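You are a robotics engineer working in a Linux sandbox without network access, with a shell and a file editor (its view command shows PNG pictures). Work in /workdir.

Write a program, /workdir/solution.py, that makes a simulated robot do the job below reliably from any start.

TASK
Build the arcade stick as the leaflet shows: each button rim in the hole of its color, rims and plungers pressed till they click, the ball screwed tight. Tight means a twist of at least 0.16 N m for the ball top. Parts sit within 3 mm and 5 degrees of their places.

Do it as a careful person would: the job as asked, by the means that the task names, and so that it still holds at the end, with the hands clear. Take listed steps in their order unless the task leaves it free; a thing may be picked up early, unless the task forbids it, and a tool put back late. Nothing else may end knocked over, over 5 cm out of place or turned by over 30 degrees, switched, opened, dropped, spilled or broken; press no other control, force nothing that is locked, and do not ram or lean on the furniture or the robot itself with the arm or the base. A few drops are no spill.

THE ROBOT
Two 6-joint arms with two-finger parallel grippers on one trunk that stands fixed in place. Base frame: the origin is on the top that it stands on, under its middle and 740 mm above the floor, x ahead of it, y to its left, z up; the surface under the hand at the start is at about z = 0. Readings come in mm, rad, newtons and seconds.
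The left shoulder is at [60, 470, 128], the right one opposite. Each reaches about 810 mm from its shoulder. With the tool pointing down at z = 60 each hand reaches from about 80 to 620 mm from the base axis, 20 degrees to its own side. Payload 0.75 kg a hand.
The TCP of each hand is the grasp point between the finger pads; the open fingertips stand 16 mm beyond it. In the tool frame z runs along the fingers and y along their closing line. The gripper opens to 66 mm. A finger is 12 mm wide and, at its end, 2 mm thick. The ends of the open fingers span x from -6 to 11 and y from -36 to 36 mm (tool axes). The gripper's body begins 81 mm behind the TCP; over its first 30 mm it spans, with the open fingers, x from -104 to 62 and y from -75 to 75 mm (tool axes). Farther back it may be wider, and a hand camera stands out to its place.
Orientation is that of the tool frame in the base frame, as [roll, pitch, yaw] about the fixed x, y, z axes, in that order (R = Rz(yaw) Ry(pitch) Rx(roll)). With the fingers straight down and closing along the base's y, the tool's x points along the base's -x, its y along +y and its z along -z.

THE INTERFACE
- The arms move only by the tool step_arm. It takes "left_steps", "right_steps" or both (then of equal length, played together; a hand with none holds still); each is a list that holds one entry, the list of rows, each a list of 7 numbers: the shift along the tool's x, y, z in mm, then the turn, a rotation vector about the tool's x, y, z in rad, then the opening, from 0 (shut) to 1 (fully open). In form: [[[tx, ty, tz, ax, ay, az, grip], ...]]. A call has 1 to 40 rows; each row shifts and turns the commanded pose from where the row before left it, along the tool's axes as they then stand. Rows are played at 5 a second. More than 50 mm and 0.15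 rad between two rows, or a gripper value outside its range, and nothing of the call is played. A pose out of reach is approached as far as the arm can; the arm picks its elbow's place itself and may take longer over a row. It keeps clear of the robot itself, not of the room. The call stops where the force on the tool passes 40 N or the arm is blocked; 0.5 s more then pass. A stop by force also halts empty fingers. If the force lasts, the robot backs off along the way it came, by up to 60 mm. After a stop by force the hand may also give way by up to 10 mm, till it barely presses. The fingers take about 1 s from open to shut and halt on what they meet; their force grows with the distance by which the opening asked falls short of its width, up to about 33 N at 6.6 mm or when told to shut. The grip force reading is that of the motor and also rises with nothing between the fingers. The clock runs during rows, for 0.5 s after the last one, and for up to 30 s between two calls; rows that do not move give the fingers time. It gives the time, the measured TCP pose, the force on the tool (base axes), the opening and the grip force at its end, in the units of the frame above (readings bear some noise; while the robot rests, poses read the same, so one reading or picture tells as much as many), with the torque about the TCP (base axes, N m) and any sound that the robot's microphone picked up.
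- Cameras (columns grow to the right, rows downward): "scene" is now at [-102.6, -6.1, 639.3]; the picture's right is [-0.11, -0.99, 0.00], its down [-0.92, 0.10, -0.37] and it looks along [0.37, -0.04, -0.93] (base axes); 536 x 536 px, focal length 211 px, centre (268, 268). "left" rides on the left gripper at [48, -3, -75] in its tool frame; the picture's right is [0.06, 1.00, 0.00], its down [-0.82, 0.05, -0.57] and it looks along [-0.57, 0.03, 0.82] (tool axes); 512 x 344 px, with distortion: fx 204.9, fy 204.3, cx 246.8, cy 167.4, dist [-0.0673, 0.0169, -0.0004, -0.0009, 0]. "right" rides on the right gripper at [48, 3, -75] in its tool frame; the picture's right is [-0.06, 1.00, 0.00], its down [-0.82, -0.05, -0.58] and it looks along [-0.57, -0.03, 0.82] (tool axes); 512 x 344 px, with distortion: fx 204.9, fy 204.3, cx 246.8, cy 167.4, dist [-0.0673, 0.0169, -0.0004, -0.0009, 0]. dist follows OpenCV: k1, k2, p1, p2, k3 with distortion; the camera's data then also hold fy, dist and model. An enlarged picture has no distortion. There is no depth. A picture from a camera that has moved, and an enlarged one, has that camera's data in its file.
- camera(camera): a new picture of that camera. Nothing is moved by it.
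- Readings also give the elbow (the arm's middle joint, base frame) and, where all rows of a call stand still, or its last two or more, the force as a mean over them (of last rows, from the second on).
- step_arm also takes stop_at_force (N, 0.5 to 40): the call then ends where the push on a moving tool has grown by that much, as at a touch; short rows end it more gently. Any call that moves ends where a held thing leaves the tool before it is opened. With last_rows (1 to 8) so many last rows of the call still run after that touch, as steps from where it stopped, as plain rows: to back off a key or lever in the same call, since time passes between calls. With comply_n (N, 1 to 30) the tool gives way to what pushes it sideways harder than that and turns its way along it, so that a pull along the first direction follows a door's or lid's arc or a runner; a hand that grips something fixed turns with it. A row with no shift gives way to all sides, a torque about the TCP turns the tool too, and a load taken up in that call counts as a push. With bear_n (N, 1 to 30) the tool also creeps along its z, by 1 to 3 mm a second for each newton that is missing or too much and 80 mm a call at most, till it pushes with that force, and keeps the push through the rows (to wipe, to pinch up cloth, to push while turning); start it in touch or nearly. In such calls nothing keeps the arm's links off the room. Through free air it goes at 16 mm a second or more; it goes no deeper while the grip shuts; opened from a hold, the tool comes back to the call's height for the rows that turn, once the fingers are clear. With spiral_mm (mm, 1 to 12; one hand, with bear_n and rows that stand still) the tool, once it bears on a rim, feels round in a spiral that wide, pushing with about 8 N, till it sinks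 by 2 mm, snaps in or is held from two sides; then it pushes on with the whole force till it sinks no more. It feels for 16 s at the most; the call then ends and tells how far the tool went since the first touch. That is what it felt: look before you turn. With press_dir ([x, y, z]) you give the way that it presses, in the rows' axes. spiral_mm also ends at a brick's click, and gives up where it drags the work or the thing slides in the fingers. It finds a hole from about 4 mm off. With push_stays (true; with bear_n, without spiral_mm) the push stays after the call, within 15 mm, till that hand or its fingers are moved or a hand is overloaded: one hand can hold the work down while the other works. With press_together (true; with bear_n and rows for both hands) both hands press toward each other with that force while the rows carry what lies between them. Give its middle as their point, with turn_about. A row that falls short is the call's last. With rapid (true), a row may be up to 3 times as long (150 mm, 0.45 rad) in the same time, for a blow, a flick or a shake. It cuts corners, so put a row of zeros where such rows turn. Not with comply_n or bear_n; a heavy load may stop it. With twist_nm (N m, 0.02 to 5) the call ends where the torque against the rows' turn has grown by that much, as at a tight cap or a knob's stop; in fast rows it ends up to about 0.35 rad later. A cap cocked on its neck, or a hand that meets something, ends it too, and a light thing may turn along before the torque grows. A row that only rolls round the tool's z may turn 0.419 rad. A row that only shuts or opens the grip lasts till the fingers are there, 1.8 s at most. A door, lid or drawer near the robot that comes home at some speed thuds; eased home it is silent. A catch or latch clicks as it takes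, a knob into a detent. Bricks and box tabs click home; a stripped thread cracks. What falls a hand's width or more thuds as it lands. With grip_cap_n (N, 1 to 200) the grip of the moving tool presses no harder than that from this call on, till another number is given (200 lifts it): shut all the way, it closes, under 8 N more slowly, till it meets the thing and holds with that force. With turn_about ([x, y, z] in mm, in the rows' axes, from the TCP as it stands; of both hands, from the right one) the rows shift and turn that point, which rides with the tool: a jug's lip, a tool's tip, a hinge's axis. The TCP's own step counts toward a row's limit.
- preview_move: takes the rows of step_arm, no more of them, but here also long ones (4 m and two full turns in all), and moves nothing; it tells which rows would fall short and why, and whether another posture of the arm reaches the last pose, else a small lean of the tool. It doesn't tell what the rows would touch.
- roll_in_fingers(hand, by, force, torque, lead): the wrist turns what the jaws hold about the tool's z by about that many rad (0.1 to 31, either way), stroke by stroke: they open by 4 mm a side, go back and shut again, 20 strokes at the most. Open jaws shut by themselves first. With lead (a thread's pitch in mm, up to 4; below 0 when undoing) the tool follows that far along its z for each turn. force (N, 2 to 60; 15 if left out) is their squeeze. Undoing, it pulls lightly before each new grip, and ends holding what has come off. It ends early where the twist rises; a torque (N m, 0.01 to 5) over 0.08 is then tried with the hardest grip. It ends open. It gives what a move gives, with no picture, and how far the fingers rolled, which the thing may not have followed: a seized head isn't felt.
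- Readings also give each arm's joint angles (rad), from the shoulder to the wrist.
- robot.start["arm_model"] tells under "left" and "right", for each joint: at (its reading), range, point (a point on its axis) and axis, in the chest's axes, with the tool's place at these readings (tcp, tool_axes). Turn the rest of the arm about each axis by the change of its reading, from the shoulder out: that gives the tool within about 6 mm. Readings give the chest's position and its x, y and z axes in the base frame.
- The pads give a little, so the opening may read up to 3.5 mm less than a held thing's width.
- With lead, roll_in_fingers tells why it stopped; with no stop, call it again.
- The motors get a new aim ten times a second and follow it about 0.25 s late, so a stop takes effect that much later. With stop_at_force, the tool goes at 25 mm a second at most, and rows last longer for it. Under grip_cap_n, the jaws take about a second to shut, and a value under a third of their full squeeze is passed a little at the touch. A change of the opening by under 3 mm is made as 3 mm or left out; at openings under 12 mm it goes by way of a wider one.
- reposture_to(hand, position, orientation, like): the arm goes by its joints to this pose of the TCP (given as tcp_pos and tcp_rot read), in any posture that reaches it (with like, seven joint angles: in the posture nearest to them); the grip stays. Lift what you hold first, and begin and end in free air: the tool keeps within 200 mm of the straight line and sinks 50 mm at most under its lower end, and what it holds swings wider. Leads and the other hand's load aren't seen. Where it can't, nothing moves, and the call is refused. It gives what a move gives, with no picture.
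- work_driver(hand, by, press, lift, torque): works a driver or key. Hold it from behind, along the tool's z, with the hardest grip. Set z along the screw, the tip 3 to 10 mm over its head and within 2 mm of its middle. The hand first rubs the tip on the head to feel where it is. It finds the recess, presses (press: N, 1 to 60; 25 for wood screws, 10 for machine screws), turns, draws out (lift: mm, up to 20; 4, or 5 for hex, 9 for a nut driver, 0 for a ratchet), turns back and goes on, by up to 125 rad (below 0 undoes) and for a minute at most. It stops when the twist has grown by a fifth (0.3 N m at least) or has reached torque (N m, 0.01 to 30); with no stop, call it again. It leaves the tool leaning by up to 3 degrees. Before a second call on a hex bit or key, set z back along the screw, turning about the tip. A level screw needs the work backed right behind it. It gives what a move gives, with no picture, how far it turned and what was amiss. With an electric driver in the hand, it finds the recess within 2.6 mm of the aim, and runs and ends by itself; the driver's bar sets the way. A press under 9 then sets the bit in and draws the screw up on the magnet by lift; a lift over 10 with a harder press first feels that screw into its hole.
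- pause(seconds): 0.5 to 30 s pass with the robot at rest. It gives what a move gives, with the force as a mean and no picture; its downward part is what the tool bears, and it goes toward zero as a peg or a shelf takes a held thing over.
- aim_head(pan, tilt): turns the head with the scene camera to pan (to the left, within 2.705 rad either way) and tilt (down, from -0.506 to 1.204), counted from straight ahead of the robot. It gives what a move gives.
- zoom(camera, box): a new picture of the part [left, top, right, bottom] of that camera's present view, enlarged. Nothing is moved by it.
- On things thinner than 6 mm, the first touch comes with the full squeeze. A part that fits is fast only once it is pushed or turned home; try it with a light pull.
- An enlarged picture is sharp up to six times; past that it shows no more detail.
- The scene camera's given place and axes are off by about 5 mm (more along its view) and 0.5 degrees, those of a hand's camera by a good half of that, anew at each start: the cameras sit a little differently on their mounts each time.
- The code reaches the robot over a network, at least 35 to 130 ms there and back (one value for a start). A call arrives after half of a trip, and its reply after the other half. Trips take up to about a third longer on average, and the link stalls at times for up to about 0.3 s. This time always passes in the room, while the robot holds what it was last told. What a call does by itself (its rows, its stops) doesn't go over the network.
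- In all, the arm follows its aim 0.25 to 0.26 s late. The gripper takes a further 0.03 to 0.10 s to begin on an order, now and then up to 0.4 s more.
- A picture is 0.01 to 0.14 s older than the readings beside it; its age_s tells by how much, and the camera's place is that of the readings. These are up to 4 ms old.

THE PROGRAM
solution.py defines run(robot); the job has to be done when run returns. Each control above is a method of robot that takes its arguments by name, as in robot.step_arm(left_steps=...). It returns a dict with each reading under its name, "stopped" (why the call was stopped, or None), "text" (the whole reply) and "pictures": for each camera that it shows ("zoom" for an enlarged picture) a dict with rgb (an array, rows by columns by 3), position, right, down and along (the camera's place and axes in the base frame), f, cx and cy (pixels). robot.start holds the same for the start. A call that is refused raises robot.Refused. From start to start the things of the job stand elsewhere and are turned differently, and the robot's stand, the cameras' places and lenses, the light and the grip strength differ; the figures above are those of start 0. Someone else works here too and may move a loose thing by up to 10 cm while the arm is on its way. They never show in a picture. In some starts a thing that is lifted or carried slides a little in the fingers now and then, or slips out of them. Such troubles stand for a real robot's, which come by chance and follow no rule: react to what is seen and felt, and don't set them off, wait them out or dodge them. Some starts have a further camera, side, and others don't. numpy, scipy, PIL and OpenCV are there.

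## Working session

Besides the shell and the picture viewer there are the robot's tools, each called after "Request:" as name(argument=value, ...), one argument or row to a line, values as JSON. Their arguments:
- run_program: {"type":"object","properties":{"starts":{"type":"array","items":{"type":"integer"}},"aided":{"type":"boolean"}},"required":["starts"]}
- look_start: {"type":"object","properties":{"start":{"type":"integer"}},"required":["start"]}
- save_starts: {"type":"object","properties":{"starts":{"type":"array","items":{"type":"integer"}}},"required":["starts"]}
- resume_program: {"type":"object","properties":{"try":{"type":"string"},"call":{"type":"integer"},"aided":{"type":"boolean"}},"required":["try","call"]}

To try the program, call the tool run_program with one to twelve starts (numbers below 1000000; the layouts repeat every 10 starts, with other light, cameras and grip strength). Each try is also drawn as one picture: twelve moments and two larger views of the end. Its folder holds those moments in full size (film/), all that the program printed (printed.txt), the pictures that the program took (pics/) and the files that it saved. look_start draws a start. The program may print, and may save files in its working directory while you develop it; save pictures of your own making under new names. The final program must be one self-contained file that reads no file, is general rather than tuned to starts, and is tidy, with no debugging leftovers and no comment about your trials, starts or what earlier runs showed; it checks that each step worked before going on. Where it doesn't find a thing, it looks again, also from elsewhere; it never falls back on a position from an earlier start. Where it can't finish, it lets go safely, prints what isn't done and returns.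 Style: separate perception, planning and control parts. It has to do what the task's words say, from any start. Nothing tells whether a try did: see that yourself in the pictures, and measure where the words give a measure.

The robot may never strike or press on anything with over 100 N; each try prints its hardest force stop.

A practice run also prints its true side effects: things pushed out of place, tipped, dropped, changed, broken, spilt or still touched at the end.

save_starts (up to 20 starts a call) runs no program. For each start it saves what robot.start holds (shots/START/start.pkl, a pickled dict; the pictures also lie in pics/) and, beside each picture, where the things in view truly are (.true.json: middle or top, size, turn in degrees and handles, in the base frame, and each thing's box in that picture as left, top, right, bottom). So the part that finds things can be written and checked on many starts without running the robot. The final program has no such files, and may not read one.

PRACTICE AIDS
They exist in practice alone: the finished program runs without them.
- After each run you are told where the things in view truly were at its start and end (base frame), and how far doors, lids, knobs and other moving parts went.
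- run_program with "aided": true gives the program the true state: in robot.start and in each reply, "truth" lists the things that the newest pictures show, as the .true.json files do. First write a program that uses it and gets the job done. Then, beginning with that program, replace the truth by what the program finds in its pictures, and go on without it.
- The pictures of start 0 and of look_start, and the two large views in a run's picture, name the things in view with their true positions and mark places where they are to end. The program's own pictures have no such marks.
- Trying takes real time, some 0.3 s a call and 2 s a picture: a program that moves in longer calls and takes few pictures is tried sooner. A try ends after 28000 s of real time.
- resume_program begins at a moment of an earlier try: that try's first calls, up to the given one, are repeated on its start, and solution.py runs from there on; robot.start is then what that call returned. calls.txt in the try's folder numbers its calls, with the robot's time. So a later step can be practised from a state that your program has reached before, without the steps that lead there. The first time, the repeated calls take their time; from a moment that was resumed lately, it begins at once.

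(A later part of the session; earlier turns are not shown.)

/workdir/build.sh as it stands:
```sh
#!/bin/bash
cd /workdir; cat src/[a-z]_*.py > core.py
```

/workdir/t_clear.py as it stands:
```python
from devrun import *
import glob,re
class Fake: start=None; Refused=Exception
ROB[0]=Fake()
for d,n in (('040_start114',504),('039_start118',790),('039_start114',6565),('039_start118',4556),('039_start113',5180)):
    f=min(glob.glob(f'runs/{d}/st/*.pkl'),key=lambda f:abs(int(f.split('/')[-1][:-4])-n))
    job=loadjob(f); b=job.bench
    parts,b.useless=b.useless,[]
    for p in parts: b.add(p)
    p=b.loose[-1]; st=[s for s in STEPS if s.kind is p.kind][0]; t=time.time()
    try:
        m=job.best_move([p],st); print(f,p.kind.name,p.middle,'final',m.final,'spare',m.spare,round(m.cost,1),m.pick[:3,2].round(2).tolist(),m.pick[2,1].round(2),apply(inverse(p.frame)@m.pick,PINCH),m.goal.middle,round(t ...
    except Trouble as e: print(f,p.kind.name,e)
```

```bash
cd /workdir && cat src/m_plan* 
```

```text
YAWS = np.arange(24) * np.pi / 12
LEANS = np.radians(np.arange(-172.5, 181, 7.5))
HOVER = 52.0
SPARE = 16.0   # by so much the open fingers stand wider than a part
BALL_GRIP = np.array([0.0, 0.0, 7.0])
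BALL_GAP = 2 * BALL.radius + 12
OPEN_HAND = np.vstack([BODY_POINTS, finger_points(66)])


def in_sight(distance):
    """A point of the tool's frame that the camera sees well, at this distance."""
    return np.array([48, 0, -75]) + distance * np.array([-0.24, 0, 0.97])


def calibration_poses(arm, room, case, count):
    """Poses that look at the case from postures as unlike as can be, in order of wrist roll."""
    tools = np.concatenate([tools_at(case[:3, 3], in_sight(distance), YAWS,
                                     (-0.5, -0.25, 0.05, 0.35, 0.6)) for distance in (190, 260)])
    tools = tools[arm.strain(tools) + room.crowding(tools, OPEN_HAND, ((38, 35),)) < 2.0]
    if len(tools) < count:
        return tools
    traits = np.column_stack(arm.bends(tools)) / [110, 0.4, 0.4, 1.2]
    chosen = [int(np.argmax(traits[:, 3]))]
    while len(chosen) < count:
        apart = np.linalg.norm(traits[:, None] - traits[chosen], axis=2).min(axis=1)
        chosen.append(int(np.argmax(apart)))
    return tools[sorted(chosen, key=lambda k: traits[k, 3])]


def search_points(bench):
    """A coarse grid over the table and the case's top, where parts may lie."""
    points = PLACES[110:440:15, 130:680:15].reshape(-1, 3)
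    return points + UP * (10 + CASE_TOP * bench.on_case(points))[:, None]


def lookouts(arm, lens, room, blinds, points):
    """Poses to search from, and for each one the points that its camera has a good view of."""
    spots = [np.array([x, y, 10.0]) for x in range(40, 601, 70) for y in range(-480, 481, 80)]
    tools = np.concatenate([tools_at(spot, in_sight(255), YAWS[::3], (-0.15, 0.25))
                            for spot in spots if np.linalg.norm(spot - arm.foot) < 620])
    tools = tools[arm.strain(tools) < 2.2]
    tools = tools[room.crowding(tools, OPEN_HAND, ((36, 35),)) == 0]
    corners = points[:, None] + circle(26, 0, 6)
    sights = []
    for tool in tools:
        lens.camera = arm.camera(tool)
        rays = lens.camera[:3, 3] - points
        clear = [blinds.gaps(points + share * rays, 0) > 0 for share in (0.06, 0.15, 0.4)]
        sights.append(lens.sees(lens.project(corners)).all(axis=1) & np.all(clear, axis=0)
                      & (unit(rays)[:, 2] > 0.7))
    return tools, np.array(sights).reshape(len(tools), len(points))


@lru_cache(None)
def grips(kind):
    """Poses of the tool in a part's frame, by lean and yaw.

    An upright hand holds the ball on the wrist's axis, so that it can turn it."""
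    if kind is BALL:
        return np.array([tools_at(UP * BALL_CENTRE, [3, 0, 9] if lean else BALL_GRIP, YAWS, [lean])
                         for lean in LEANS])
    rows = []
    for lean in LEANS:
        corner = 4 * abs(np.cos(lean)) + 5 * abs(np.sin(lean))
        rows.append(tools_at(UP * (kind.hold + corner * (abs(lean) < 2.1)), PINCH, YAWS, [lean]))
    return np.array(rows)


def opening_for(kind, spare=SPARE):
    return 2 * kind.radius + spare


@dataclass
class Move:
    """One arm takes a part with one of its grips, and brings it to a goal with another yaw."""
    part: Part
    arm: Arm
    pick: np.ndarray
    place: np.ndarray
    goal: Part
    cost: float
    final: bool = False
    spare: float = SPARE


class Planner:
    """Weighs the ways of taking hold of a part: by the joints' strain, the room around, the lean
    of the hand, and how low that brings its camera."""

    STOPOVER = 9.0

    def __init__(self, arms, bench, without=None):
        self.arms, self.bench = arms, bench
        self.room = bench.room(arms, without)
        self.clutter = bench.clutter()

    def costs(self, arm, tools, gap, hover=HOVER):
        costs = np.full(tools.shape[:-2], BARRED)
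        usable = (tools[..., 2, 2] < -0.5) & (abs(tools[..., 2, 1]) < 0.55)
        costs[usable] = np.maximum(arm.strain(tools[usable]),
                                   arm.strain(raised(tools[usable], hover)))
        usable = costs < BARRED
        if usable.any():
            tools = tools[usable]
            for local, margins in ((finger_points(gap), CLOSE), (BODY_POINTS, CLEAR)):
                costs[usable] += self.room.crowding(tools, local, margins)
                costs[usable] += np.minimum(self.clutter.crowding(tools, local, margins) / 2, 10)
            costs[usable] += 11.5 * (1 + tools[:, 2, 2]) + 12 * ramp(-tools[:, 2, 0], 0.55, 0.87)
            costs[usable] += 40 * ramp(abs(tools[:, 2, 1]), 0.14, 0.55) + arm.dislike(tools)
        return costs

    def grip_costs(self, part, spare=SPARE, hover=HOVER):
        """The cost of each grip of a part, by arm, lean and yaw."""
        tools, gap = part.frame @ grips(part.kind), opening_for(part.kind, spare)
        return np.array([self.costs(arm, tools, gap, hover) for arm in self.arms])

    def stopovers(self, part, goal, lying):
        """Ways of setting a part down on the table in between, each with a cost of its detour."""
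        def detour(spot):
            return (np.linalg.norm(spot - part.middle) + np.linalg.norm(spot - goal.middle)) / 250

        poses = stances(part.kind, 0.0)[:1]
        if lying and part.kind not in (BALL, COVER):
            poses += [Part(part.kind, along_axis(UP * part.kind.radius, heading(yaw)))
                      for yaw in YAWS[::3]]
        return [(Part(part.kind, pose(spot) @ each.frame), self.STOPOVER + detour(spot))
                for spot in sorted(self.bench.free_spots(), key=detour)[:90] for each in poses]

    def next_move(self, part, step, spare):
        """The first move of the cheapest chain that brings the part to the step's place.

        To take it, the fingers open wider than it is by spare."""
        goal = self.bench.seated(step, step.drop)
        ways = [part, part.flipped()] if part.kind.either_way and part.frame[2, 2] < 0.5 else [part]
        starts = np.array([self.grip_costs(way, spare) for way in ways])
        first = starts.min(axis=(0, 3))
        stops, tolls = [goal], np.zeros(1)
        tables = [self.grip_costs(goal, 8, step.entry - step.drop + 40)]
        if part.kind is BALL:
            tables[0][:, LEANS != 0] = BARRED
            tables[0] += self.cramp(goal)[:, None]
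        if (first + tables[0].min(axis=2)).min() > first.min() + self.STOPOVER + 4:
            more = self.stopovers(part, goal, part.frame[2, 2] < 0.9)
            stops, tolls = stops + [stop for stop, _ in more], np.array([0] + [t for _, t in more])
            tables += [self.grip_costs(stop) for stop in stops[1:]]
        best = np.array(tables).min(axis=3)
        onward = np.r_[0, np.full(len(stops) - 1, np.inf)]
        for _ in range(3):
            after = (best + onward[:, None, None]).min(axis=0)
            onward[1:] = tolls[1:] + (best[1:] + after).min(axis=(1, 2), initial=np.inf)
        totals = first + best + onward[:, None, None]
        if totals.min() >= BARRED:
            return None
        stop, arm, lean = np.unravel_index(np.argmin(totals), totals.shape)
        way, yaw = np.unravel_index(np.argmin(starts[:, arm, lean]), (len(ways), len(YAWS)))
        pick = ways[way].frame @ grips(part.kind)[lean, yaw]
        places = stops[stop].frame @ grips(part.kind)[lean]
        rolls = self.arms[arm].bends(np.array([pick, *places]))[3]
        handy = -1.5 if part.kind is BALL and stop == 0 else rolls[0]
        place = places[np.argmin(tables[stop][arm, lean] + 0.2 * abs(rolls[1:] - handy))]
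        part.frame = ways[way].frame
        return Move(part, self.arms[arm], pick, place, stops[stop], totals.min(), stop == 0, spare)

    def putting_down(self, arm, held, tool):
        """A move that sets a held part on the table nearby, upright if the grip allows it."""
        part, options = Part(held.kind, tool @ held.frame), []
        for stop, toll in self.stopovers(part, part, True):
            tools = np.array([stop.frame @ pose(axes=turn(UP * yaw)) for yaw in YAWS])
            tools = tools @ inverse(held.frame)
            costs = self.costs(arm, tools, opening_for(held.kind)) + toll - 5 * stop.frame[2, 2]
            options.append(Move(part, arm, tool, tools[np.argmin(costs)], stop, costs.min()))
        return min((move for move in options if move.cost < BARRED), key=lambda move: move.cost,
                   default=None)

    def clearing_move(self, part, spare):
        """A move that only gets a part out of a tight spot, gripped anywhere along its length."""
        kind, gap = part.kind, opening_for(part.kind, spare)
        tools = part.frame @ np.array([raised(grips(kind), -lower)
                                       for lower in np.arange(0, kind.hold + 2, 3)])
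        tools = tools.reshape(-1, 4, 4)
        arm, pick = self.cheapest([self.costs(arm, tools, gap) for arm in self.arms], tools)
        move = arm and self.putting_down(arm, Part(kind, inverse(pick) @ part.frame), pick)
        return move and replace(move, part=part, spare=spare)

    def cramp(self, ball):
        """By arm and yaw of an upright grip of the ball: a cost for how little it can roll."""
        tools = ball.frame @ grips(BALL)[LEANS == 0][0]
        arcs = np.ptp([[self.roll_range(arm, tool) for tool in tools] for arm in self.arms], axis=2)
        return 20 / (arcs + 0.1) - 3.9

    def ball_grip(self, ball):
        """The arm and the upright pose in which its hand can best turn the ball on the shaft."""
        tools = ball.frame @ grips(BALL)[LEANS == 0][0]
        costs = [self.costs(arm, tools, BALL_GAP) + 0.2 * abs(arm.bends(tools)[3] + 1.5)
                 for arm in self.arms]
        return self.cheapest(costs + self.cramp(ball), tools)

    def cheapest(self, costs, tools):
        arm, k = np.unravel_index(np.argmin(costs), np.shape(costs))
        return (self.arms[arm], tools[k]) if np.min(costs) < BARRED else (None, None)

    def roll_range(self, arm, tool):
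        """The least and the greatest angle to which the wrist can roll from a grip of the ball."""
        now = arm.bends(tool)[3]
        ends = []
        for end in (-2.5, 2.5):
            angles = np.linspace(now, end, 30)
            tools = np.array([tool @ pose(axes=turn(UP * (angle - now))) for angle in angles])
            free = np.cumprod(self.costs(arm, tools, BALL_GAP, 20) < BARRED).sum()
            ends.append(angles[max(free - 1, 0)])
        return ends

    def fingertip_press(self, top, gap, last_arm, near):
        """The arm and the pose in which its fingertips, this far apart, press best on a point."""
        tools = np.concatenate([tools_at(top, TIPS + [4 * np.clip(lean / 0.15, -1, 1), 0, 0], YAWS,
                                         [lean]) for lean in LEANS[abs(LEANS) < 0.7]])
        costs = [self.costs(arm, tools, gap, 30) + 2 * arm.strain(tools)
                 + (0.5 * abs(arm.bends(tools)[3] - arm.bends(near)[3]) if arm is last_arm else 4)
                 for arm in self.arms]
        return self.cheapest(costs, tools)
```

```bash
cd /workdir && cat src/a_head.py src/b_kit.py
```

```text
"""Builds the arcade stick kit: rims, plungers, dust cover, sleeve and ball.

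Lengths are in mm, angles in rad.  A pose is a 4 x 4 matrix.  The "world" is the base frame
as the case anchors it: each hand learns from its own pictures of the case how its true pose
differs from its readings.  The file has four parts: the kit, perception, planning, control.
"""
from contextlib import suppress
from copy import copy
from dataclasses import dataclass, replace
from functools import lru_cache

import cv2
import numpy as np
from scipy.ndimage import grey_dilation, maximum_filter1d
from scipy.optimize import lsq_linear
from scipy.spatial.transform import Rotation

UP = np.array([0.0, 0.0, 1.0])


def unit(v):
    return np.asarray(v, float) / np.linalg.norm(v, axis=-1, keepdims=True)


def turn(vector):
    return cv2.Rodrigues(np.asarray(vector, float))[0]


def turn_vector(matrix):
    return Rotation.from_matrix(matrix).as_rotvec()


def turn_onto(axis, other):
    """The smallest turn that lays one unit vector on another."""
    normal = np.cross(axis, other)
    sine = np.linalg.norm(normal)
    return turn(normal * np.arctan2(sine, axis @ other) / max(sine, 1e-12))


def pose(position=(0, 0, 0), axes=np.eye(3)):
    result = np.eye(4)
    result[:3, :3], result[:3, 3] = axes, position
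    return result


def inverse(frame):
    return pose(-frame[:3, :3].T @ frame[:3, 3], frame[:3, :3].T)


def apply(frame, points):
    return np.asarray(points, float) @ frame[:3, :3].T + frame[:3, 3]


def nudge(frame, change):
    """The pose shifted by change[:3] and turned about its own origin by change[3:]."""
    return pose(frame[:3, 3] + change[:3], turn(change[3:]) @ frame[:3, :3])


def difference(frame, other):
    """The change that nudges the other pose onto this one."""
    return np.r_[frame[:3, 3] - other[:3, 3], turn_vector(frame[:3, :3] @ other[:3, :3].T)]


def wrap(angle):
    return (angle + np.pi) % (2 * np.pi) - np.pi


def heading(angle):
    return np.array([np.cos(angle), np.sin(angle), 0.0])


def azimuth(v):
    return float(np.arctan2(v[1], v[0]))


def read_tool(reply, side):
    axes = Rotation.from_euler("xyz", reply[side + "_tcp_rot"]).as_matrix()
    return pose(reply[side + "_tcp_pos"], axes)


def across(axis):
    """Two unit vectors at right angles to the axis and to each other; the first one is level."""
    first = unit(np.cross(UP, axis) if abs(axis[2]) < 0.999 else np.cross([0, 1, 0], axis))
    return first, np.cross(axis, first)


def along_axis(foot, axis=UP):
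    """The pose of a round part from the middle of its foot and its axis."""
    return pose(foot, np.column_stack([*across(unit(axis)), unit(axis)]))


def circle(radius, height, count=48):
    angles = np.linspace(0, 2 * np.pi, count, endpoint=False)
    return np.stack([radius * np.cos(angles), radius * np.sin(angles), 0 * angles + height], -1)


# ----------------------------------------------------------------------------------------------
# The kit.  The case's frame lies in the middle of its top, x toward the buttons, z up.
# ----------------------------------------------------------------------------------------------

CASE_TOP = 52.0
CASE_HALF = np.array([149.0, 91.0])
HOLES = {"teal": (112, 62), "pink": (68, 62), "green": (80, 8), "yellow": (32, 12),
         "red": (-16, 2), "purple": (76, -42), "orange": (28, -38), "blue": (-20, -48)}
SMALL = ("teal", "pink")
SHAFT, SHAFT_TOP = np.array([-96.0, -18.0, 0.0]), 42.0
# Hue in degrees and saturation of the colors.
TINTS = {"teal": (174, 0.75), "pink": (341, 0.42), "green": (117, 0.7), "yellow": (49, 0.87),
         "red": (2, 0.85), "purple": (277, 0.68), "orange": (26, 0.9), "blue": (216, 0.78),
         "white": (40, 0.05)}
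# The white circles printed on the top: middle, radius, width of the line, the color inside.
CIRCLES = [(xy, 19.0 if name in SMALL else 22.0, 1.2, name) for name, xy in HOLES.items()]
CIRCLES.append((tuple(SHAFT[:2]), 33.5, 5.0, "blue"))
# The leaflet is a wedge; its frame lies in the middle of its front foot, x away from the reader.
LEAFLET_HALF, LEAFLET_DEPTH, LEAFLET_TOP = 210.0, 220.0, np.array([132.0, 270.0])
UPWARD, OUTWARD, DOWNWARD = (0, 1), (1, 0), (0, -1)


@dataclass(eq=False)
class Kind:
    """A sort of part.  All are round; their frame lies in the middle of the foot."""
    name: str
    color: str
    pieces: list             # convex pieces, each by the (radius, height) of its corners
    creases: list            # edges inside the silhouette: radius, height, the way they face
    hold: float              # the fingertips stay this far above the foot
    band: float = None       # the height of a grey band
    either_way: bool = False

    def __post_init__(self):
        corners = [corner for piece in self.pieces for corner in piece]
        self.radius, self.height = np.max(corners, axis=0)
        self.waist = min(max(piece)[0] for piece in self.pieces)
        self.points = np.concatenate([circle(r, h, 24) for r, h in corners])
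        self.middle = UP * self.height / 2


def rim_kind(color):
    r = 14.5 if color in SMALL else 17.5
    flange, body = [(r, 16), (r, 23), (r - 1, 24)], [(r - 5.1, 0), (r - 3.1, 2.7), (r - 3.1, 16)]
    creases = [(r - 1, 24, UPWARD), (r - 4, 24, UPWARD), (r - 5.1, 0, DOWNWARD)]
    return Kind(color + " rim", color, [flange, body], creases, hold=17.0)


def plunger_kind(color, r):
    body = [(r - 1.1, 0), (r, 2), (r, 20), (r - 1.3, 22)]
    creases = [(r, 2.2, OUTWARD), (r, 5.8, OUTWARD)]
    return Kind(color + " plunger", color, [body], creases, hold=12.0, band=4.0)


RIMS = {color: rim_kind(color) for color in HOLES}
BLACK, WHITE = plunger_kind("black", 8.8), plunger_kind("white", 11.95)
COVER = Kind("dust cover", "black", [[(18.9, 0), (18.9, 3.5)]], [], hold=-1.2, either_way=True)
SLEEVE = Kind("sleeve", "red", [[(7.45, 0), (7.45, 28)]], [(5.9, 28, UPWARD), (5.9, 0, DOWNWARD)],
              hold=13.0, either_way=True)
BALL_CENTRE = 15.1
BALL = Kind("ball", "red", [[(17.5 * np.sin(a), BALL_CENTRE - 17.5 * np.cos(a))
                             for a in np.linspace(0.53, np.pi, 21)]], [], hold=6.0)
KINDS = [*RIMS.values(), BLACK, WHITE, COVER, SLEEVE, BALL]


@dataclass(eq=False)
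class Step:
    """A step of the leaflet: a kind of part, and where in the case's frame its foot is to end."""
    kind: Kind
    where: str
    seat: np.ndarray
    entry: float             # this far above its seat, the foot meets what takes it
    drop: float              # the fingers bring it down to this far above its seat

    def __str__(self):
        return f"{self.kind.name} {self.where}"


STEPS = [Step(RIMS[color], "in its hole", np.r_[xy, -16.0], 16, 2.5) for color, xy in HOLES.items()]
STEPS += [Step(BLACK if color in SMALL else WHITE, f"in the {color} rim", np.r_[xy, -7.0], 15, 5.5)
          for color, xy in HOLES.items()]
STEPS += [Step(kind, "on the shaft", SHAFT + UP * height, SHAFT_TOP - height, drop)
          for kind, height, drop in ((COVER, 0.0, 3), (SLEEVE, 3.5, 2), (BALL, 32.5, 6.8))]
TWIST = 0.38   # N m at the wrist: well over the 0.16 that the ball needs, with the joint's friction


@dataclass(eq=False)
class Part:
    kind: Kind
    frame: np.ndarray

    @property
    def points(self):
        return apply(self.frame, self.kind.points)

    @property
    def middle(self):
        return apply(self.frame, self.kind.middle)

    def flipped(self):
        return Part(self.kind, self.frame @ pose(2 * self.kind.middle, np.diag([1.0, -1, -1])))
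```

```bash
cd /workdir && cat src/r_job.py src/z_run.py
```

```text
class Job:
    """Works through the steps of the leaflet."""

    # Where a part is tried if it does not go in: off the aim along the hand's view, and sideways.
    TRIES = ((0, 0), (1.3, 0), (-1.3, 0), (0, 1.2), (0, -1.2))

    def __init__(self, robot):
        self.robot = robot
        self.scout = Scout(robot)
        self.last_seen = np.array([250.0, 0.0, 0.0])
        self.placed_by = None   # the hand that has put the present part in its place, still loose
        self.snaps = 0          # how many had been heard before that
        self.presses = 0        # how often the part has been pressed since

    @property
    def bench(self):
        return self.scout.bench

    def hand_of(self, arm):
        return self.scout.hands[self.scout.arms.index(arm)]

    def planner(self, without=None):
        return Planner(self.scout.arms, self.bench, without)

    def best_move(self, parts, step):
        for clearing, spare in ((False, SPARE), (False, 7), (True, 10), (True, 4)):
            moves = [self.planner(part).clearing_move(part, spare) if clearing
                     else self.planner(part).next_move(part, step, spare) for part in parts]
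            if any(moves):
                return min(filter(None, moves), key=lambda move: move.cost)
        self.bench.loose = [part for part in self.bench.loose if part not in parts]
        self.bench.useless += parts
        raise Trouble(f"no hand can bring the {step.kind.name} to its place")

    def choose(self, step):
        """The best first move that the robot allows, among the parts that would do for a step."""
        if step.kind in self.bench.missing():
            self.scout.hunt(step.kind, self.last_seen)
        parts = [part for part in self.bench.loose if part.kind is step.kind]
        if not parts:
            raise Stuck(f"no {step.kind.name} was found that a hand can use")
        for _ in range(20):
            move = self.best_move(parts, step)
            hand, tools = self.hand_of(move.arm), (move.pick, move.place)
            hand.set_gap(opening_for(step.kind, move.spare), relax=False)
            barred = [tool for tool in tools if not self.scout.reaches(hand, tool)]
            if not barred:
                return move
            for tool in barred:
                move.arm.shunned += [(tool, 15, BARRED), (tool, 45, 1)]
        raise Trouble(f"the robot is in its own way at the {step.kind.name}")

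    def pick(self, hand, move):
        """Looks at a part from close by, and takes it; False if it lies otherwise than planned."""
        part, kind = move.part, move.part.kind
        self.scout.travel(hand, hand.arm.over(move.pick, HOVER))
        hand.approach(move.pick, [HOVER - 12])
        seen = self.scout.inspect(hand, [kind], part.middle, kind.radius + 18, part)
        self.bench.loose.remove(part)
        self.last_seen = part.middle
        if seen is None or seen.kind is not kind:
            raise Trouble(f"the {kind.name} is not where it was")
        if (np.linalg.norm(seen.middle - part.middle) > 12
                or seen.frame[:3, 2] @ part.frame[:3, 2] < 0.95):
            self.bench.add(seen)
            return False
        spin = turn_onto(part.frame[:3, 2], seen.frame[:3, 2])
        grip = pose(seen.middle - spin @ part.middle, spin) @ move.pick
        hand.approach(grip, (26, 14, 6, 0))
        if not hand.grip(kind):
            raise Trouble(f"the fingers missed the {kind.name}")
        frame = inverse(hand.tool) @ seen.frame
        hand.held = Part(kind, along_axis(frame[:3, 3] * [1, 0, 1], frame[:3, 2] * [1, 0, 1]))
        hand.rise(HOVER)
        return True

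    def see_held(self, hand):
        """Measures how the part sits in the fingers."""
        kind, tool, load = hand.held.kind, hand.tool, hand.load
        if hand.has_lost:
            raise Trouble(f"the {kind.name} slipped out")
        view = hand.look_at(load.middle, kind.radius + 12)
        x, y, z = tool[:3, :3].T
        fits = []
        for slid in (1, 2.5, 5):
            freedom = freedom_of(load, [2 * slid * x, 0.8 * y, 1.5 * slid * z],
                                 [0.05 * slid * y] * (kind is not BALL), apply(tool, PINCH))
            fits.append(fit_part(view, load, freedom, 1 + 3 * slid))
            if fits[-1][1] > 0.8:
                break
        part, share = max(fits, key=lambda fit: fit[1])
        if share > 0.55:
            hand.held = Part(kind, inverse(tool) @ part.frame)
        return share > 0.55

    def see_placed(self, hand, step):
        """The case, and how high above its seat the step's part is seen in it, if at all."""
        view, case = self.scout.see_case(hand, self.bench.seated(step, 10).middle, 50)
        guess = self.bench.seated(step, step.drop / 2, case)
        part, share = fit_part(view, guess, freedom_of(guess, np.diag([0.4, 0.4, 4]), [], UP), 5)
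        height = apply(inverse(case), part.frame[:3, 3])[2] - step.seat[2]
        return case, height if share > 0.5 else None

    def line_up(self, hand, step, near, off):
        """Brings the held part down to just over its place; gives the pose that would seat it.

        A hand that leans much aims a little short, as its wrist gives way at the touch."""
        side, level = unit(near[:3, 1] * [1, 1, 0]), near[:3, 2] * [1, 1, 0]
        short = 1.2 * ramp(np.linalg.norm(level), 0.6, 0.78) * level
        shift = pose(off[0] * np.cross(side, UP) + off[1] * side - short)
        for heights in ((16, 8), (4, 1.5)):
            if not self.see_held(hand):
                raise Trouble(f"the {step.kind.name} is not seen well in the fingers")
            mouth = self.bench.seated(step, step.entry).frame[:3, 3]
            _, case = self.scout.see_case(hand, mouth, 60)
            entry = shift @ hand.carrying(self.bench.seated(step, step.entry, case), near)
            if entry[:3, 2] @ near[:3, 2] < 0.96:
                raise Trouble(f"the {step.kind.name} has tipped in the fingers")
            hand.approach(entry, heights)
        return raised(entry, -step.entry)

    def insert(self, hand, step, move):
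        """Leads the held part into its place, as far as it goes with little force."""
        hover = step.entry - step.drop + 42
        self.scout.travel(hand, hand.arm.over(move.place, hover))
        for off in self.TRIES:
            hand.approach(move.place, [hover - 14])
            seat = self.line_up(hand, step, move.place, off)
            if step.kind is BALL:
                if hand.sink(seat, 4) < step.drop + 1.3:
                    return
            elif hand.sink(raised(seat, step.entry - 7), 10) < 2:
                hand.sink(raised(seat, step.drop), 6, stride=max(3, (step.entry - 7) / 6))
                return
            hand.relax()
            hand.rise(move.place[2, 3] + hover - hand.tool[2, 3])
            hand.anchor()
        raise Trouble(f"the {step.kind.name} does not go into its place")

    def release(self, hand, spare):
        part = hand.load
        hand.set_gap(opening_for(part.kind, spare))
        hand.held = None
        self.last_seen = part.middle
        hand.rise(HOVER)
        return part

    def set_down(self, hand, move):
        self.scout.travel(hand, hand.arm.over(move.place, HOVER))
        self.see_held(hand)
        tool = hand.carrying(move.goal, move.place)
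        hand.approach(tool, (36, 20, 10, 4))
        hand.sink(raised(tool, -8), 3.5)
        self.bench.add(self.release(hand, SPARE))

    def put_in(self, hand, step, move):
        self.insert(hand, step, move)
        self.placed_by = hand
        if step.kind is BALL:
            hand.held = None
        else:
            self.release(hand, 8)

    def place(self, step):
        """Makes one move with a part for the step.  If it fails, the next one is to differ."""
        move = self.choose(step)
        hand = self.hand_of(move.arm)
        self.snaps, self.presses = self.scout.snaps, 0
        try:
            if self.pick(hand, move):
                if move.final:
                    self.put_in(hand, step, move)
                else:
                    self.set_down(hand, move)
        except Trouble:
            move.arm.shunned += [(move.pick, 45, 6), (move.place, 45, 3)]
            raise

    def gone(self, step):
        self.placed_by = None
        return Trouble(f"the {step.kind.name} is not in its place")

    def press(self, step):
        """Presses with the fingertips on a part that sits in its place, till it clicks."""
        gap = 0 if step.kind.band else 2 * step.kind.radius - 7.5
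        top = self.bench.seated(step, step.kind.height).frame[:3, 3]
        last = self.placed_by
        arm, tool = self.planner().fingertip_press(top, gap, last.arm, last.tool)
        if arm is None:
            raise Stuck(f"the fingertips do not reach the {step.kind.name}")
        hand = self.hand_of(arm)
        hand.gap = gap
        self.scout.travel(hand, hand.arm.over(tool, 38))
        hand.approach(tool, [26])
        _, case = self.scout.see_case(hand, top, 55)
        tool = pose(self.bench.seated(step, step.kind.height, case).frame[:3, 3] - top) @ tool
        hand.approach(tool, (14, 8, 4))
        met = hand.sink(raised(tool, -8), 2.5, stride=3) > 2
        if met and self.scout.snaps == self.snaps:
            hand.push(5 * int(np.clip(self.presses, 1, 3)))
            self.presses += 1
        hand.relax()
        hand.rise(40)
        if self.scout.snaps == self.snaps:
            there = met and self.presses < 7
            raise Trouble(f"the {step.kind.name} did not click") if there else self.gone(step)

    def check_on_shaft(self, step):
        """Makes sure that a part lies around the shaft: with a second look, if need be."""
        hand = self.placed_by
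        near = np.linalg.norm(hand.tool[:2, 3] - self.bench.seated(step).middle[:2]) < 60
        if not near or self.see_placed(hand, step)[1] is None:
            if self.see_placed(self.go_over_shaft(), step)[1] is None:
                raise self.gone(step)

    def go_over_shaft(self):
        arm, tool = self.planner().ball_grip(self.bench.seated(STEPS[-1], STEPS[-1].drop))
        if arm is None:
            raise Stuck("no hand gets over the shaft")
        hand = self.placed_by = self.hand_of(arm)
        hand.gap = BALL_GAP
        self.scout.travel(hand, hand.arm.over(tool, HOVER))
        hand.approach(tool, [24])
        return hand

    def grip_ball(self, hand, step):
        """From above, takes hold of the ball on the shaft; tells if it is seen to be high up."""
        hand.anchor()
        case, height = self.see_placed(hand, step)
        ball = self.bench.seated(step, step.drop / 2 if height is None else height, case)
        axes = turn_onto(hand.tool[:3, 2], -case[:3, 2]) @ hand.tool[:3, :3]
        centre = apply(ball.frame, UP * BALL_CENTRE)
        hand.approach(pose(centre - axes @ BALL_GRIP, axes), (12, 5, 0))
        if not hand.grip(BALL):
            raise self.gone(step) if height is None else Trouble("the fingers missed the ball")
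        return height is not None and height > 3.5

    def screw(self, step):
        """Turns the ball down its thread stroke by stroke, and then tight."""
        hand = self.placed_by
        if hand.gap > 0 or not hand.holds(BALL):
            hand = self.go_over_shaft()
            self.grip_ball(hand, step)
        low, high = self.planner().roll_range(hand.arm, hand.tool)
        for _ in range(int(75 / max(high - low, 1))):
            stopped = not hand.roll(high - hand.wrist, 0.2, twist_nm=0.12)
            hand.set_gap(BALL_GAP)
            hand.roll(low - hand.wrist)
            hand.rise(24)
            high_up = self.grip_ball(hand, step)
            if stopped and not high_up and hand.tighten():
                hand.set_gap(BALL_GAP, relax=False)
                hand.rise(30)
                return
        raise Trouble("the ball does not get tight")

    def secure(self, step):
        """Makes a part fast that is in its place, and sure of that."""
        if step.kind is BALL:
            self.screw(step)
        elif step.where == "on the shaft":
            self.check_on_shaft(step)
        elif self.scout.snaps == self.snaps:
            self.press(step)

    def note_slip(self, hand):
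        """The held part is gone.  If that was right over its place, it may have fallen in."""
        self.last_seen, hand.held = hand.load.middle, None
        place = self.bench.seated(STEPS[len(self.bench.done)]).middle
        if np.linalg.norm((self.last_seen - place)[:2]) < 12:
            self.placed_by = hand

    def free_hands(self):
        """Takes the hands up from what they touch."""
        for hand in self.scout.hands:
            hand.play([hand.command] * 2)
            if hand.has_lost:
                self.note_slip(hand)
            if not hand.held and hand.gap < hand.width - 2:
                hand.set_gap(hand.width + 12)
            if hand.tool[2, 3] < 135:
                hand.relax()
                hand.rise(min(150 - hand.tool[2, 3], HOVER))

    def put_down_all(self):
        for hand in filter(lambda hand: hand.held, self.scout.hands):
            move = self.planner().putting_down(hand.arm, hand.held, hand.tool)
            if move is None:
                raise Stuck(f"there is no place to put the {hand.held.kind.name} down")
            self.set_down(hand, move)

    def do(self, step):
        trouble = None
        for arm in self.scout.arms:
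            arm.shunned = []
        for _ in range(14):
            try:
                if trouble:
                    self.free_hands()
                    if isinstance(trouble, CaseLost):
                        self.scout.refind_case()
                    self.put_down_all()
                    trouble = None
                if not self.placed_by:
                    self.place(step)
                if self.placed_by:
                    self.secure(step)
                    self.bench.done.append(step)
                    self.placed_by = None
                    return
            except (Trouble, self.robot.Refused) as error:
                trouble = error
                print(f"{step}: {trouble}")
        raise Stuck("too many tries")

    def work(self):
        for tries_left in (3, 2, 1, 0):
            try:
                self.scout.get_bearings()
                self.scout.survey()
                break
            except (Trouble, self.robot.Refused) as trouble:
                print(f"Looking around: {trouble}")
                if not tries_left:
                    raise Stuck("the table could not be surveyed") from trouble
        for step in STEPS:
            self.do(step)
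            print(f"{step}: done")

    def leave(self):
        """Lets go of all, and takes the hands away from the work."""
        for act in (self.free_hands, self.put_down_all, self.scout.clear_view):
            with suppress(Trouble, Stuck, self.robot.Refused):
                act()


def run(robot):
    job = Job(robot)
    try:
        job.work()
    except Stuck as reason:
        done = job.bench.done if job.bench else []
        print(f"Stopped: {reason}.  Not done:")
        print("\n".join(f"  {step}" for step in STEPS if step not in done))
    job.leave()
```

```bash
cd /workdir && sed -i 's/for lower in np.arange(0, kind.hold + 2, 3)\])/for lower in np.arange(0, max(kind.hold - 1, 1), 3)])/' src/m_plan.py && ./build.sh && timeout 500 python3 t_clear.py 2>&1 | tail -12; cat src/c_view.py
```

```text
runs/040_start114/st/502.pkl yellow rim [249.7 118.1  17.1] final False spare 10 14.2 [0.63, -0.39, -0.67] 0.0 [-0.  0.  2.] [202.  160.   17.5] 1.0
runs/039_start118/st/786.pkl purple rim [353.1 161.2  17.5] final False spare 10 14.1 [0.16, -0.79, -0.6] -0.25 [-0.  0.  2.] [301.5 191.5  17.5] 0.9
runs/039_start114/st/6562.pkl sleeve [ 437.9 -236.5    7.5] final False spare 16.0 36.4 [0.26, 0.04, -0.97] -0.26 [ 0.  0. 18.] [ 270.  -294.     7.5] 6.2
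runs/039_start118/st/4553.pkl dust cover [ 423.6 -191.6    1.8] final True spare 16.0 10.0 [0.0, 0.0, -1.0] 0.0 [-0.  -0.   2.8] [328.7 -98.5  56.8] 0.1
runs/039_start113/st/5176.pkl dust cover [ 336.  -405.9    1.8] final True spare 16.0 10.8 [0.11, 0.07, -0.99] 0.0 [-0.  -0.   3.4] [143.8  33.5  56.8] 0.1


# ----------------------------------------------------------------------------------------------
# Perception
# ----------------------------------------------------------------------------------------------

class View:
    """A picture, its lens, and the best known pose of its camera."""

    def __init__(self, picture):
        self.rgb = np.asarray(picture["rgb"])[..., :3].astype(np.float32)
        self.size = np.array(self.rgb.shape[1::-1])
        self.focal = np.array([picture["f"], picture.get("fy") or picture["f"]], float)
        self.centre = np.array([picture["cx"], picture["cy"]], float)
        self.lens = np.array(picture["dist"], float) if "dist" in picture else np.zeros(5)
        axes = np.column_stack([picture[k] for k in ("right", "down", "along")])
        self.camera = pose(picture["position"], Rotation.from_matrix(axes).as_matrix())
        self.hidden = np.zeros(self.rgb.shape[:2], np.uint8)
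        self.case = None   # the case's pose, where parts are to be told from the print on its top
        self.steps = {}

    def edges(self, blur):
        if blur not in self.steps:
            self.steps[blur] = Edges(self, blur)
        return self.steps[blur]

    def silhouette(self, points):
        return cv2.convexHull(self.project(points).astype(np.float32))[:, 0]

    def mask(self, hull, grow=0):
        """The pixels in a convex outline, made wider by so many."""
        mask = np.zeros_like(self.hidden)
        corners = np.round(np.clip(hull, -3e4, 3e4) - 0.5).astype(np.int32)
        cv2.fillConvexPoly(mask, corners, 1)
        return cv2.polylines(mask, [corners], True, 1, 2 * int(grow) + 1)

    def project(self, points):
        """Pixels of the points; those behind or far beside the camera land off the picture."""
        local = apply(inverse(self.camera), points)
        xy = local[..., :2] / np.maximum(local[..., 2:], 1e-3)
        x, y = np.moveaxis(np.clip(xy, -2.5, 2.5), -1, 0)
        k1, k2, p1, p2 = self.lens[:4]
        rr = x * x + y * y
        grow = 1 + k1 * rr + k2 * rr * rr
        xy = np.stack([x * grow + 2 * p1 * x * y + p2 * (rr + 2 * x * x),
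                       y * grow + p1 * (rr + 2 * y * y) + 2 * p2 * x * y], -1)
        return self.centre + self.focal * xy

    def rays(self, pixels):
        """Directions in the world in which the pixels look."""
        xy = (np.asarray(pixels, float).reshape(-1, 1, 2) - self.centre) / self.focal
        xy = cv2.undistortPointsIter(xy, np.eye(3), self.lens, None, None, (3, 20, 1e-7))[:, 0]
        return np.column_stack([xy, np.ones(len(xy))]) @ self.camera[:3, :3].T

    def on_level(self, pixels, height):
        rays = self.rays(pixels)
        return self.camera[:3, 3] + rays * ((height - self.camera[2, 3]) / rays[:, 2:])

    def shows(self, pixels, border=1):
        return np.all((pixels > border) & (pixels < self.size - border), axis=-1)

    def sees(self, pixels):
        """Which pixels lie in the picture and off the fingers."""
        cols, rows = np.moveaxis(np.clip(pixels, 0, self.size - 1).astype(int), -1, 0)
        return self.shows(pixels) & (self.hidden[rows, cols] == 0)

    def sample(self, pixels, image=None):
        grid = (pixels - 0.5).astype(np.float32)
        return cv2.remap(self.rgb if image is None else image, grid, None, cv2.INTER_LINEAR,
                         borderMode=cv2.BORDER_REPLICATE)

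    def scale(self, point):
        """Pixels to the mm at a point."""
        return self.focal[0] / max(apply(inverse(self.camera), point)[2], 1.0)


def box_around(view, points):
    """The part of the view that shows these points: of its shape, and a sixth of it at least."""
    if points is None:
        return [0, 0, *view.size.tolist()]
    pixels = np.clip(view.project(points), 0, view.size)
    low, high = pixels.min(axis=0), pixels.max(axis=0)
    size = view.size * np.clip(np.max((high - low) / view.size), 1 / 6, 1)
    corner = np.clip((low + high - size) / 2, 0, view.size - size)
    return np.round(np.r_[corner, corner + size]).astype(int).tolist()


def hue_sat_val(rgb):
    return cv2.split(cv2.cvtColor(rgb.astype(np.float32) / 255, cv2.COLOR_RGB2HSV))


def ramp(x, low, high):
    return np.clip((x - low) / (high - low), 0, 1)


def hue_gap(hue, other):
    return np.abs((hue - other + 180) % 360 - 180)


def ring_kernel(inner, outer):
    span = np.arange(-int(outer) - 1, int(outer) + 2)
    radius = np.hypot(*np.meshgrid(span, span))
    kernel = ramp(radius, inner - 0.5, inner + 0.5) * ramp(radius, outer + 0.5, outer - 0.5)
    return (kernel / kernel.sum()).astype(np.float32)


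def search_case(view, middle, reach, yaws):
    """Coarse pose of the case from its colored rings, and how many rings speak for it."""
    cell, pad = 2.0, 75
    count = int(reach / cell) + pad
    xs, ys = np.meshgrid(*[middle[i] + cell * np.arange(-count, count + 1) for i in (0, 1)])
    pixels = view.project(np.stack([xs, ys, np.full_like(xs, CASE_TOP)], -1))
    hue, sat, val = hue_sat_val(view.sample(pixels) * view.shows(pixels)[..., None])
    votes = {}
    for name in HOLES:
        member = ramp(hue_gap(hue, TINTS[name][0]), 30, 12)
        member *= ramp(sat, 0.1, 0.3) * ramp(val, 0.15, 0.35)
        radius = 19 if name in SMALL else 22
        ring = cv2.filter2D(member, -1, ring_kernel((radius - 6) / cell, (radius - 1) / cell))
        around = cv2.filter2D(member, -1, ring_kernel((radius + 1) / cell, (radius + 6) / cell))
        votes[name] = np.maximum(ring - around, 0)
    best, side = (-1.0, None), 2 * (count - pad) + 1
    for yaw in yaws:
        axes, total = turn(UP * yaw), 0
        for name, xy in HOLES.items():
            col, row = pad + np.round(axes[:2, :2] @ xy / cell).astype(int)
            total = total + votes[name][row:row + side, col:col + side]
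        row, col = np.unravel_index(np.argmax(total), total.shape)
        if total[row, col] > best[0]:
            at = row + pad, col + pad
            best = float(total[row, col]), pose([xs[at], ys[at], CASE_TOP], axes)
    return best[1], best[0]


def peak_of(scores):
    """For each row, the place of its highest score, to a fraction of a step."""
    rows = np.arange(len(scores))
    at = np.clip(np.argmax(scores, axis=1), 1, scores.shape[1] - 2)
    before, top, after = (scores[rows, at + k] for k in (-1, 0, 1))
    inside = (top >= before) & (top >= after)
    bend = np.minimum(before - 2 * top + after, -1e-9)
    return at + np.clip(0.5 * (before - after) / bend, -0.5, 0.5), np.where(inside, top, -np.inf)


INSIDE = np.array([1.0, 1.5, 2.0])   # this far inside a circle's line, its color is looked at


def trace_circles(view, case, slack):
    """Pixels on the printed white circles near where they should be, with each one's circle."""
    step = 0.1
    white = view.rgb.min(axis=2)
    found, owners = [], []
    for middle, radius, width, color in CIRCLES:
        spokes = circle(1, 0, int(radius * 2.5))
        flank = int((width / 2 + 1.3) / step)
        reach = int(slack / step) + flank + 8
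        offsets = step * np.arange(-reach, reach + 1)
        origin = np.r_[middle, 0]
        pixels = view.project(apply(case, origin + spokes[:, None] * (radius + offsets)[:, None]))
        seen = view.shows(pixels).all(axis=1)
        if seen.sum() < 5:
            continue
        profile = view.sample(pixels[seen], white)
        line = cv2.blur(profile, (int(width / step) | 1, 1))[:, flank + 8:-flank - 8]
        ground = cv2.blur(profile, (11, 1))
        sides = np.maximum(ground[:, 8:-2 * flank - 8], ground[:, 2 * flank + 8:-8])
        at, _ = peak_of(line)
        index = np.arange(len(at)), np.round(at).astype(int)
        good = (line - sides)[index] > np.maximum(10, 0.15 * line[index])
        good &= (at > 1) & (at < line.shape[1] - 2)
        radii = radius + offsets[flank + 8] + step * at[:, None] - [0, *(width / 2 + INSIDE)]
        pixels = view.project(apply(case, origin + spokes[seen, None] * radii[..., None]))
        hue = hue_sat_val(view.sample(pixels[:, 1:]).mean(axis=1, keepdims=True))[0][:, 0]
        good &= hue_gap(hue, TINTS[color][0]) < 30
        found.append(pixels[good, 0])
        owners.append(np.tile(np.r_[middle, radius], (good.sum(), 1)))
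    if not found:
        return np.zeros((0, 2)), np.zeros((0, 3))
    return np.concatenate(found), np.concatenate(owners)


def count_in_sight(view, case):
    """How many points trace_circles would find if only the fingers were in the way."""
    return sum(view.sees(view.project(apply(case, np.r_[xy, 0] + circle(r, 0, int(r * 2.5))))).sum()
               for xy, r, _, _ in CIRCLES)


def circle_misses(camera, rays, owners):
    """How far off their circles these rays of a camera meet the top, in the case's frame."""
    along = rays @ camera[:3, :3].T
    hits = camera[:2, 3] - along[:, :2] * (camera[2, 3] / along[:, 2:])
    return np.linalg.norm(hits - owners[:, :2], axis=1) - owners[:, 2]


def fit_case(view, guess, spread, slacks):
    """The case's pose as the view sees it, and the number of points that lie on its circles.

    Spread tells by how much the guess is likely to be shifted and turned about the camera."""
    eye, spread = view.camera[:3, 3], np.array(spread)
    case, change, fitting = guess, np.zeros(6), 0
    grain = max(0.06, 0.15 / view.scale(guess[:3, 3]))

    def moved(change):
        return pose(eye + change[:3], turn(change[3:])) @ pose(-eye) @ guess

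    for slack in slacks:
        pixels, owners = trace_circles(view, case, slack)
        if len(pixels) < 18:
            return guess, 0
        rays = view.rays(pixels) @ view.camera[:3, :3]

        def misses(change):
            return circle_misses(inverse(moved(change)) @ view.camera, rays, owners)

        soft = max(slack / 5, 1.5 * grain)
        change = robust_fit(misses, change, spread, soft, 3 * grain)
        case = moved(change)
        fitting = int(np.sum(np.abs(misses(change)) < 3.5 * grain))
    return case, fitting


def robust_fit(misses, start, spread, soft, noise, rounds=6):
    """Least squares that heeds misses beyond soft ever less; spread is a prior around zero."""
    x = np.array(start, float)
    for _ in range(rounds):
        now = misses(x)
        slopes = np.column_stack([(misses(x + 1e-3 * step) - now) / 1e-3
                                  for step in np.diag(spread)])
        weighted = slopes.T / (1 + (now / soft) ** 2) / noise ** 2
        x -= spread * np.linalg.solve(weighted @ slopes + np.eye(len(x)),
                                      weighted @ now + x / spread)
    return x
```

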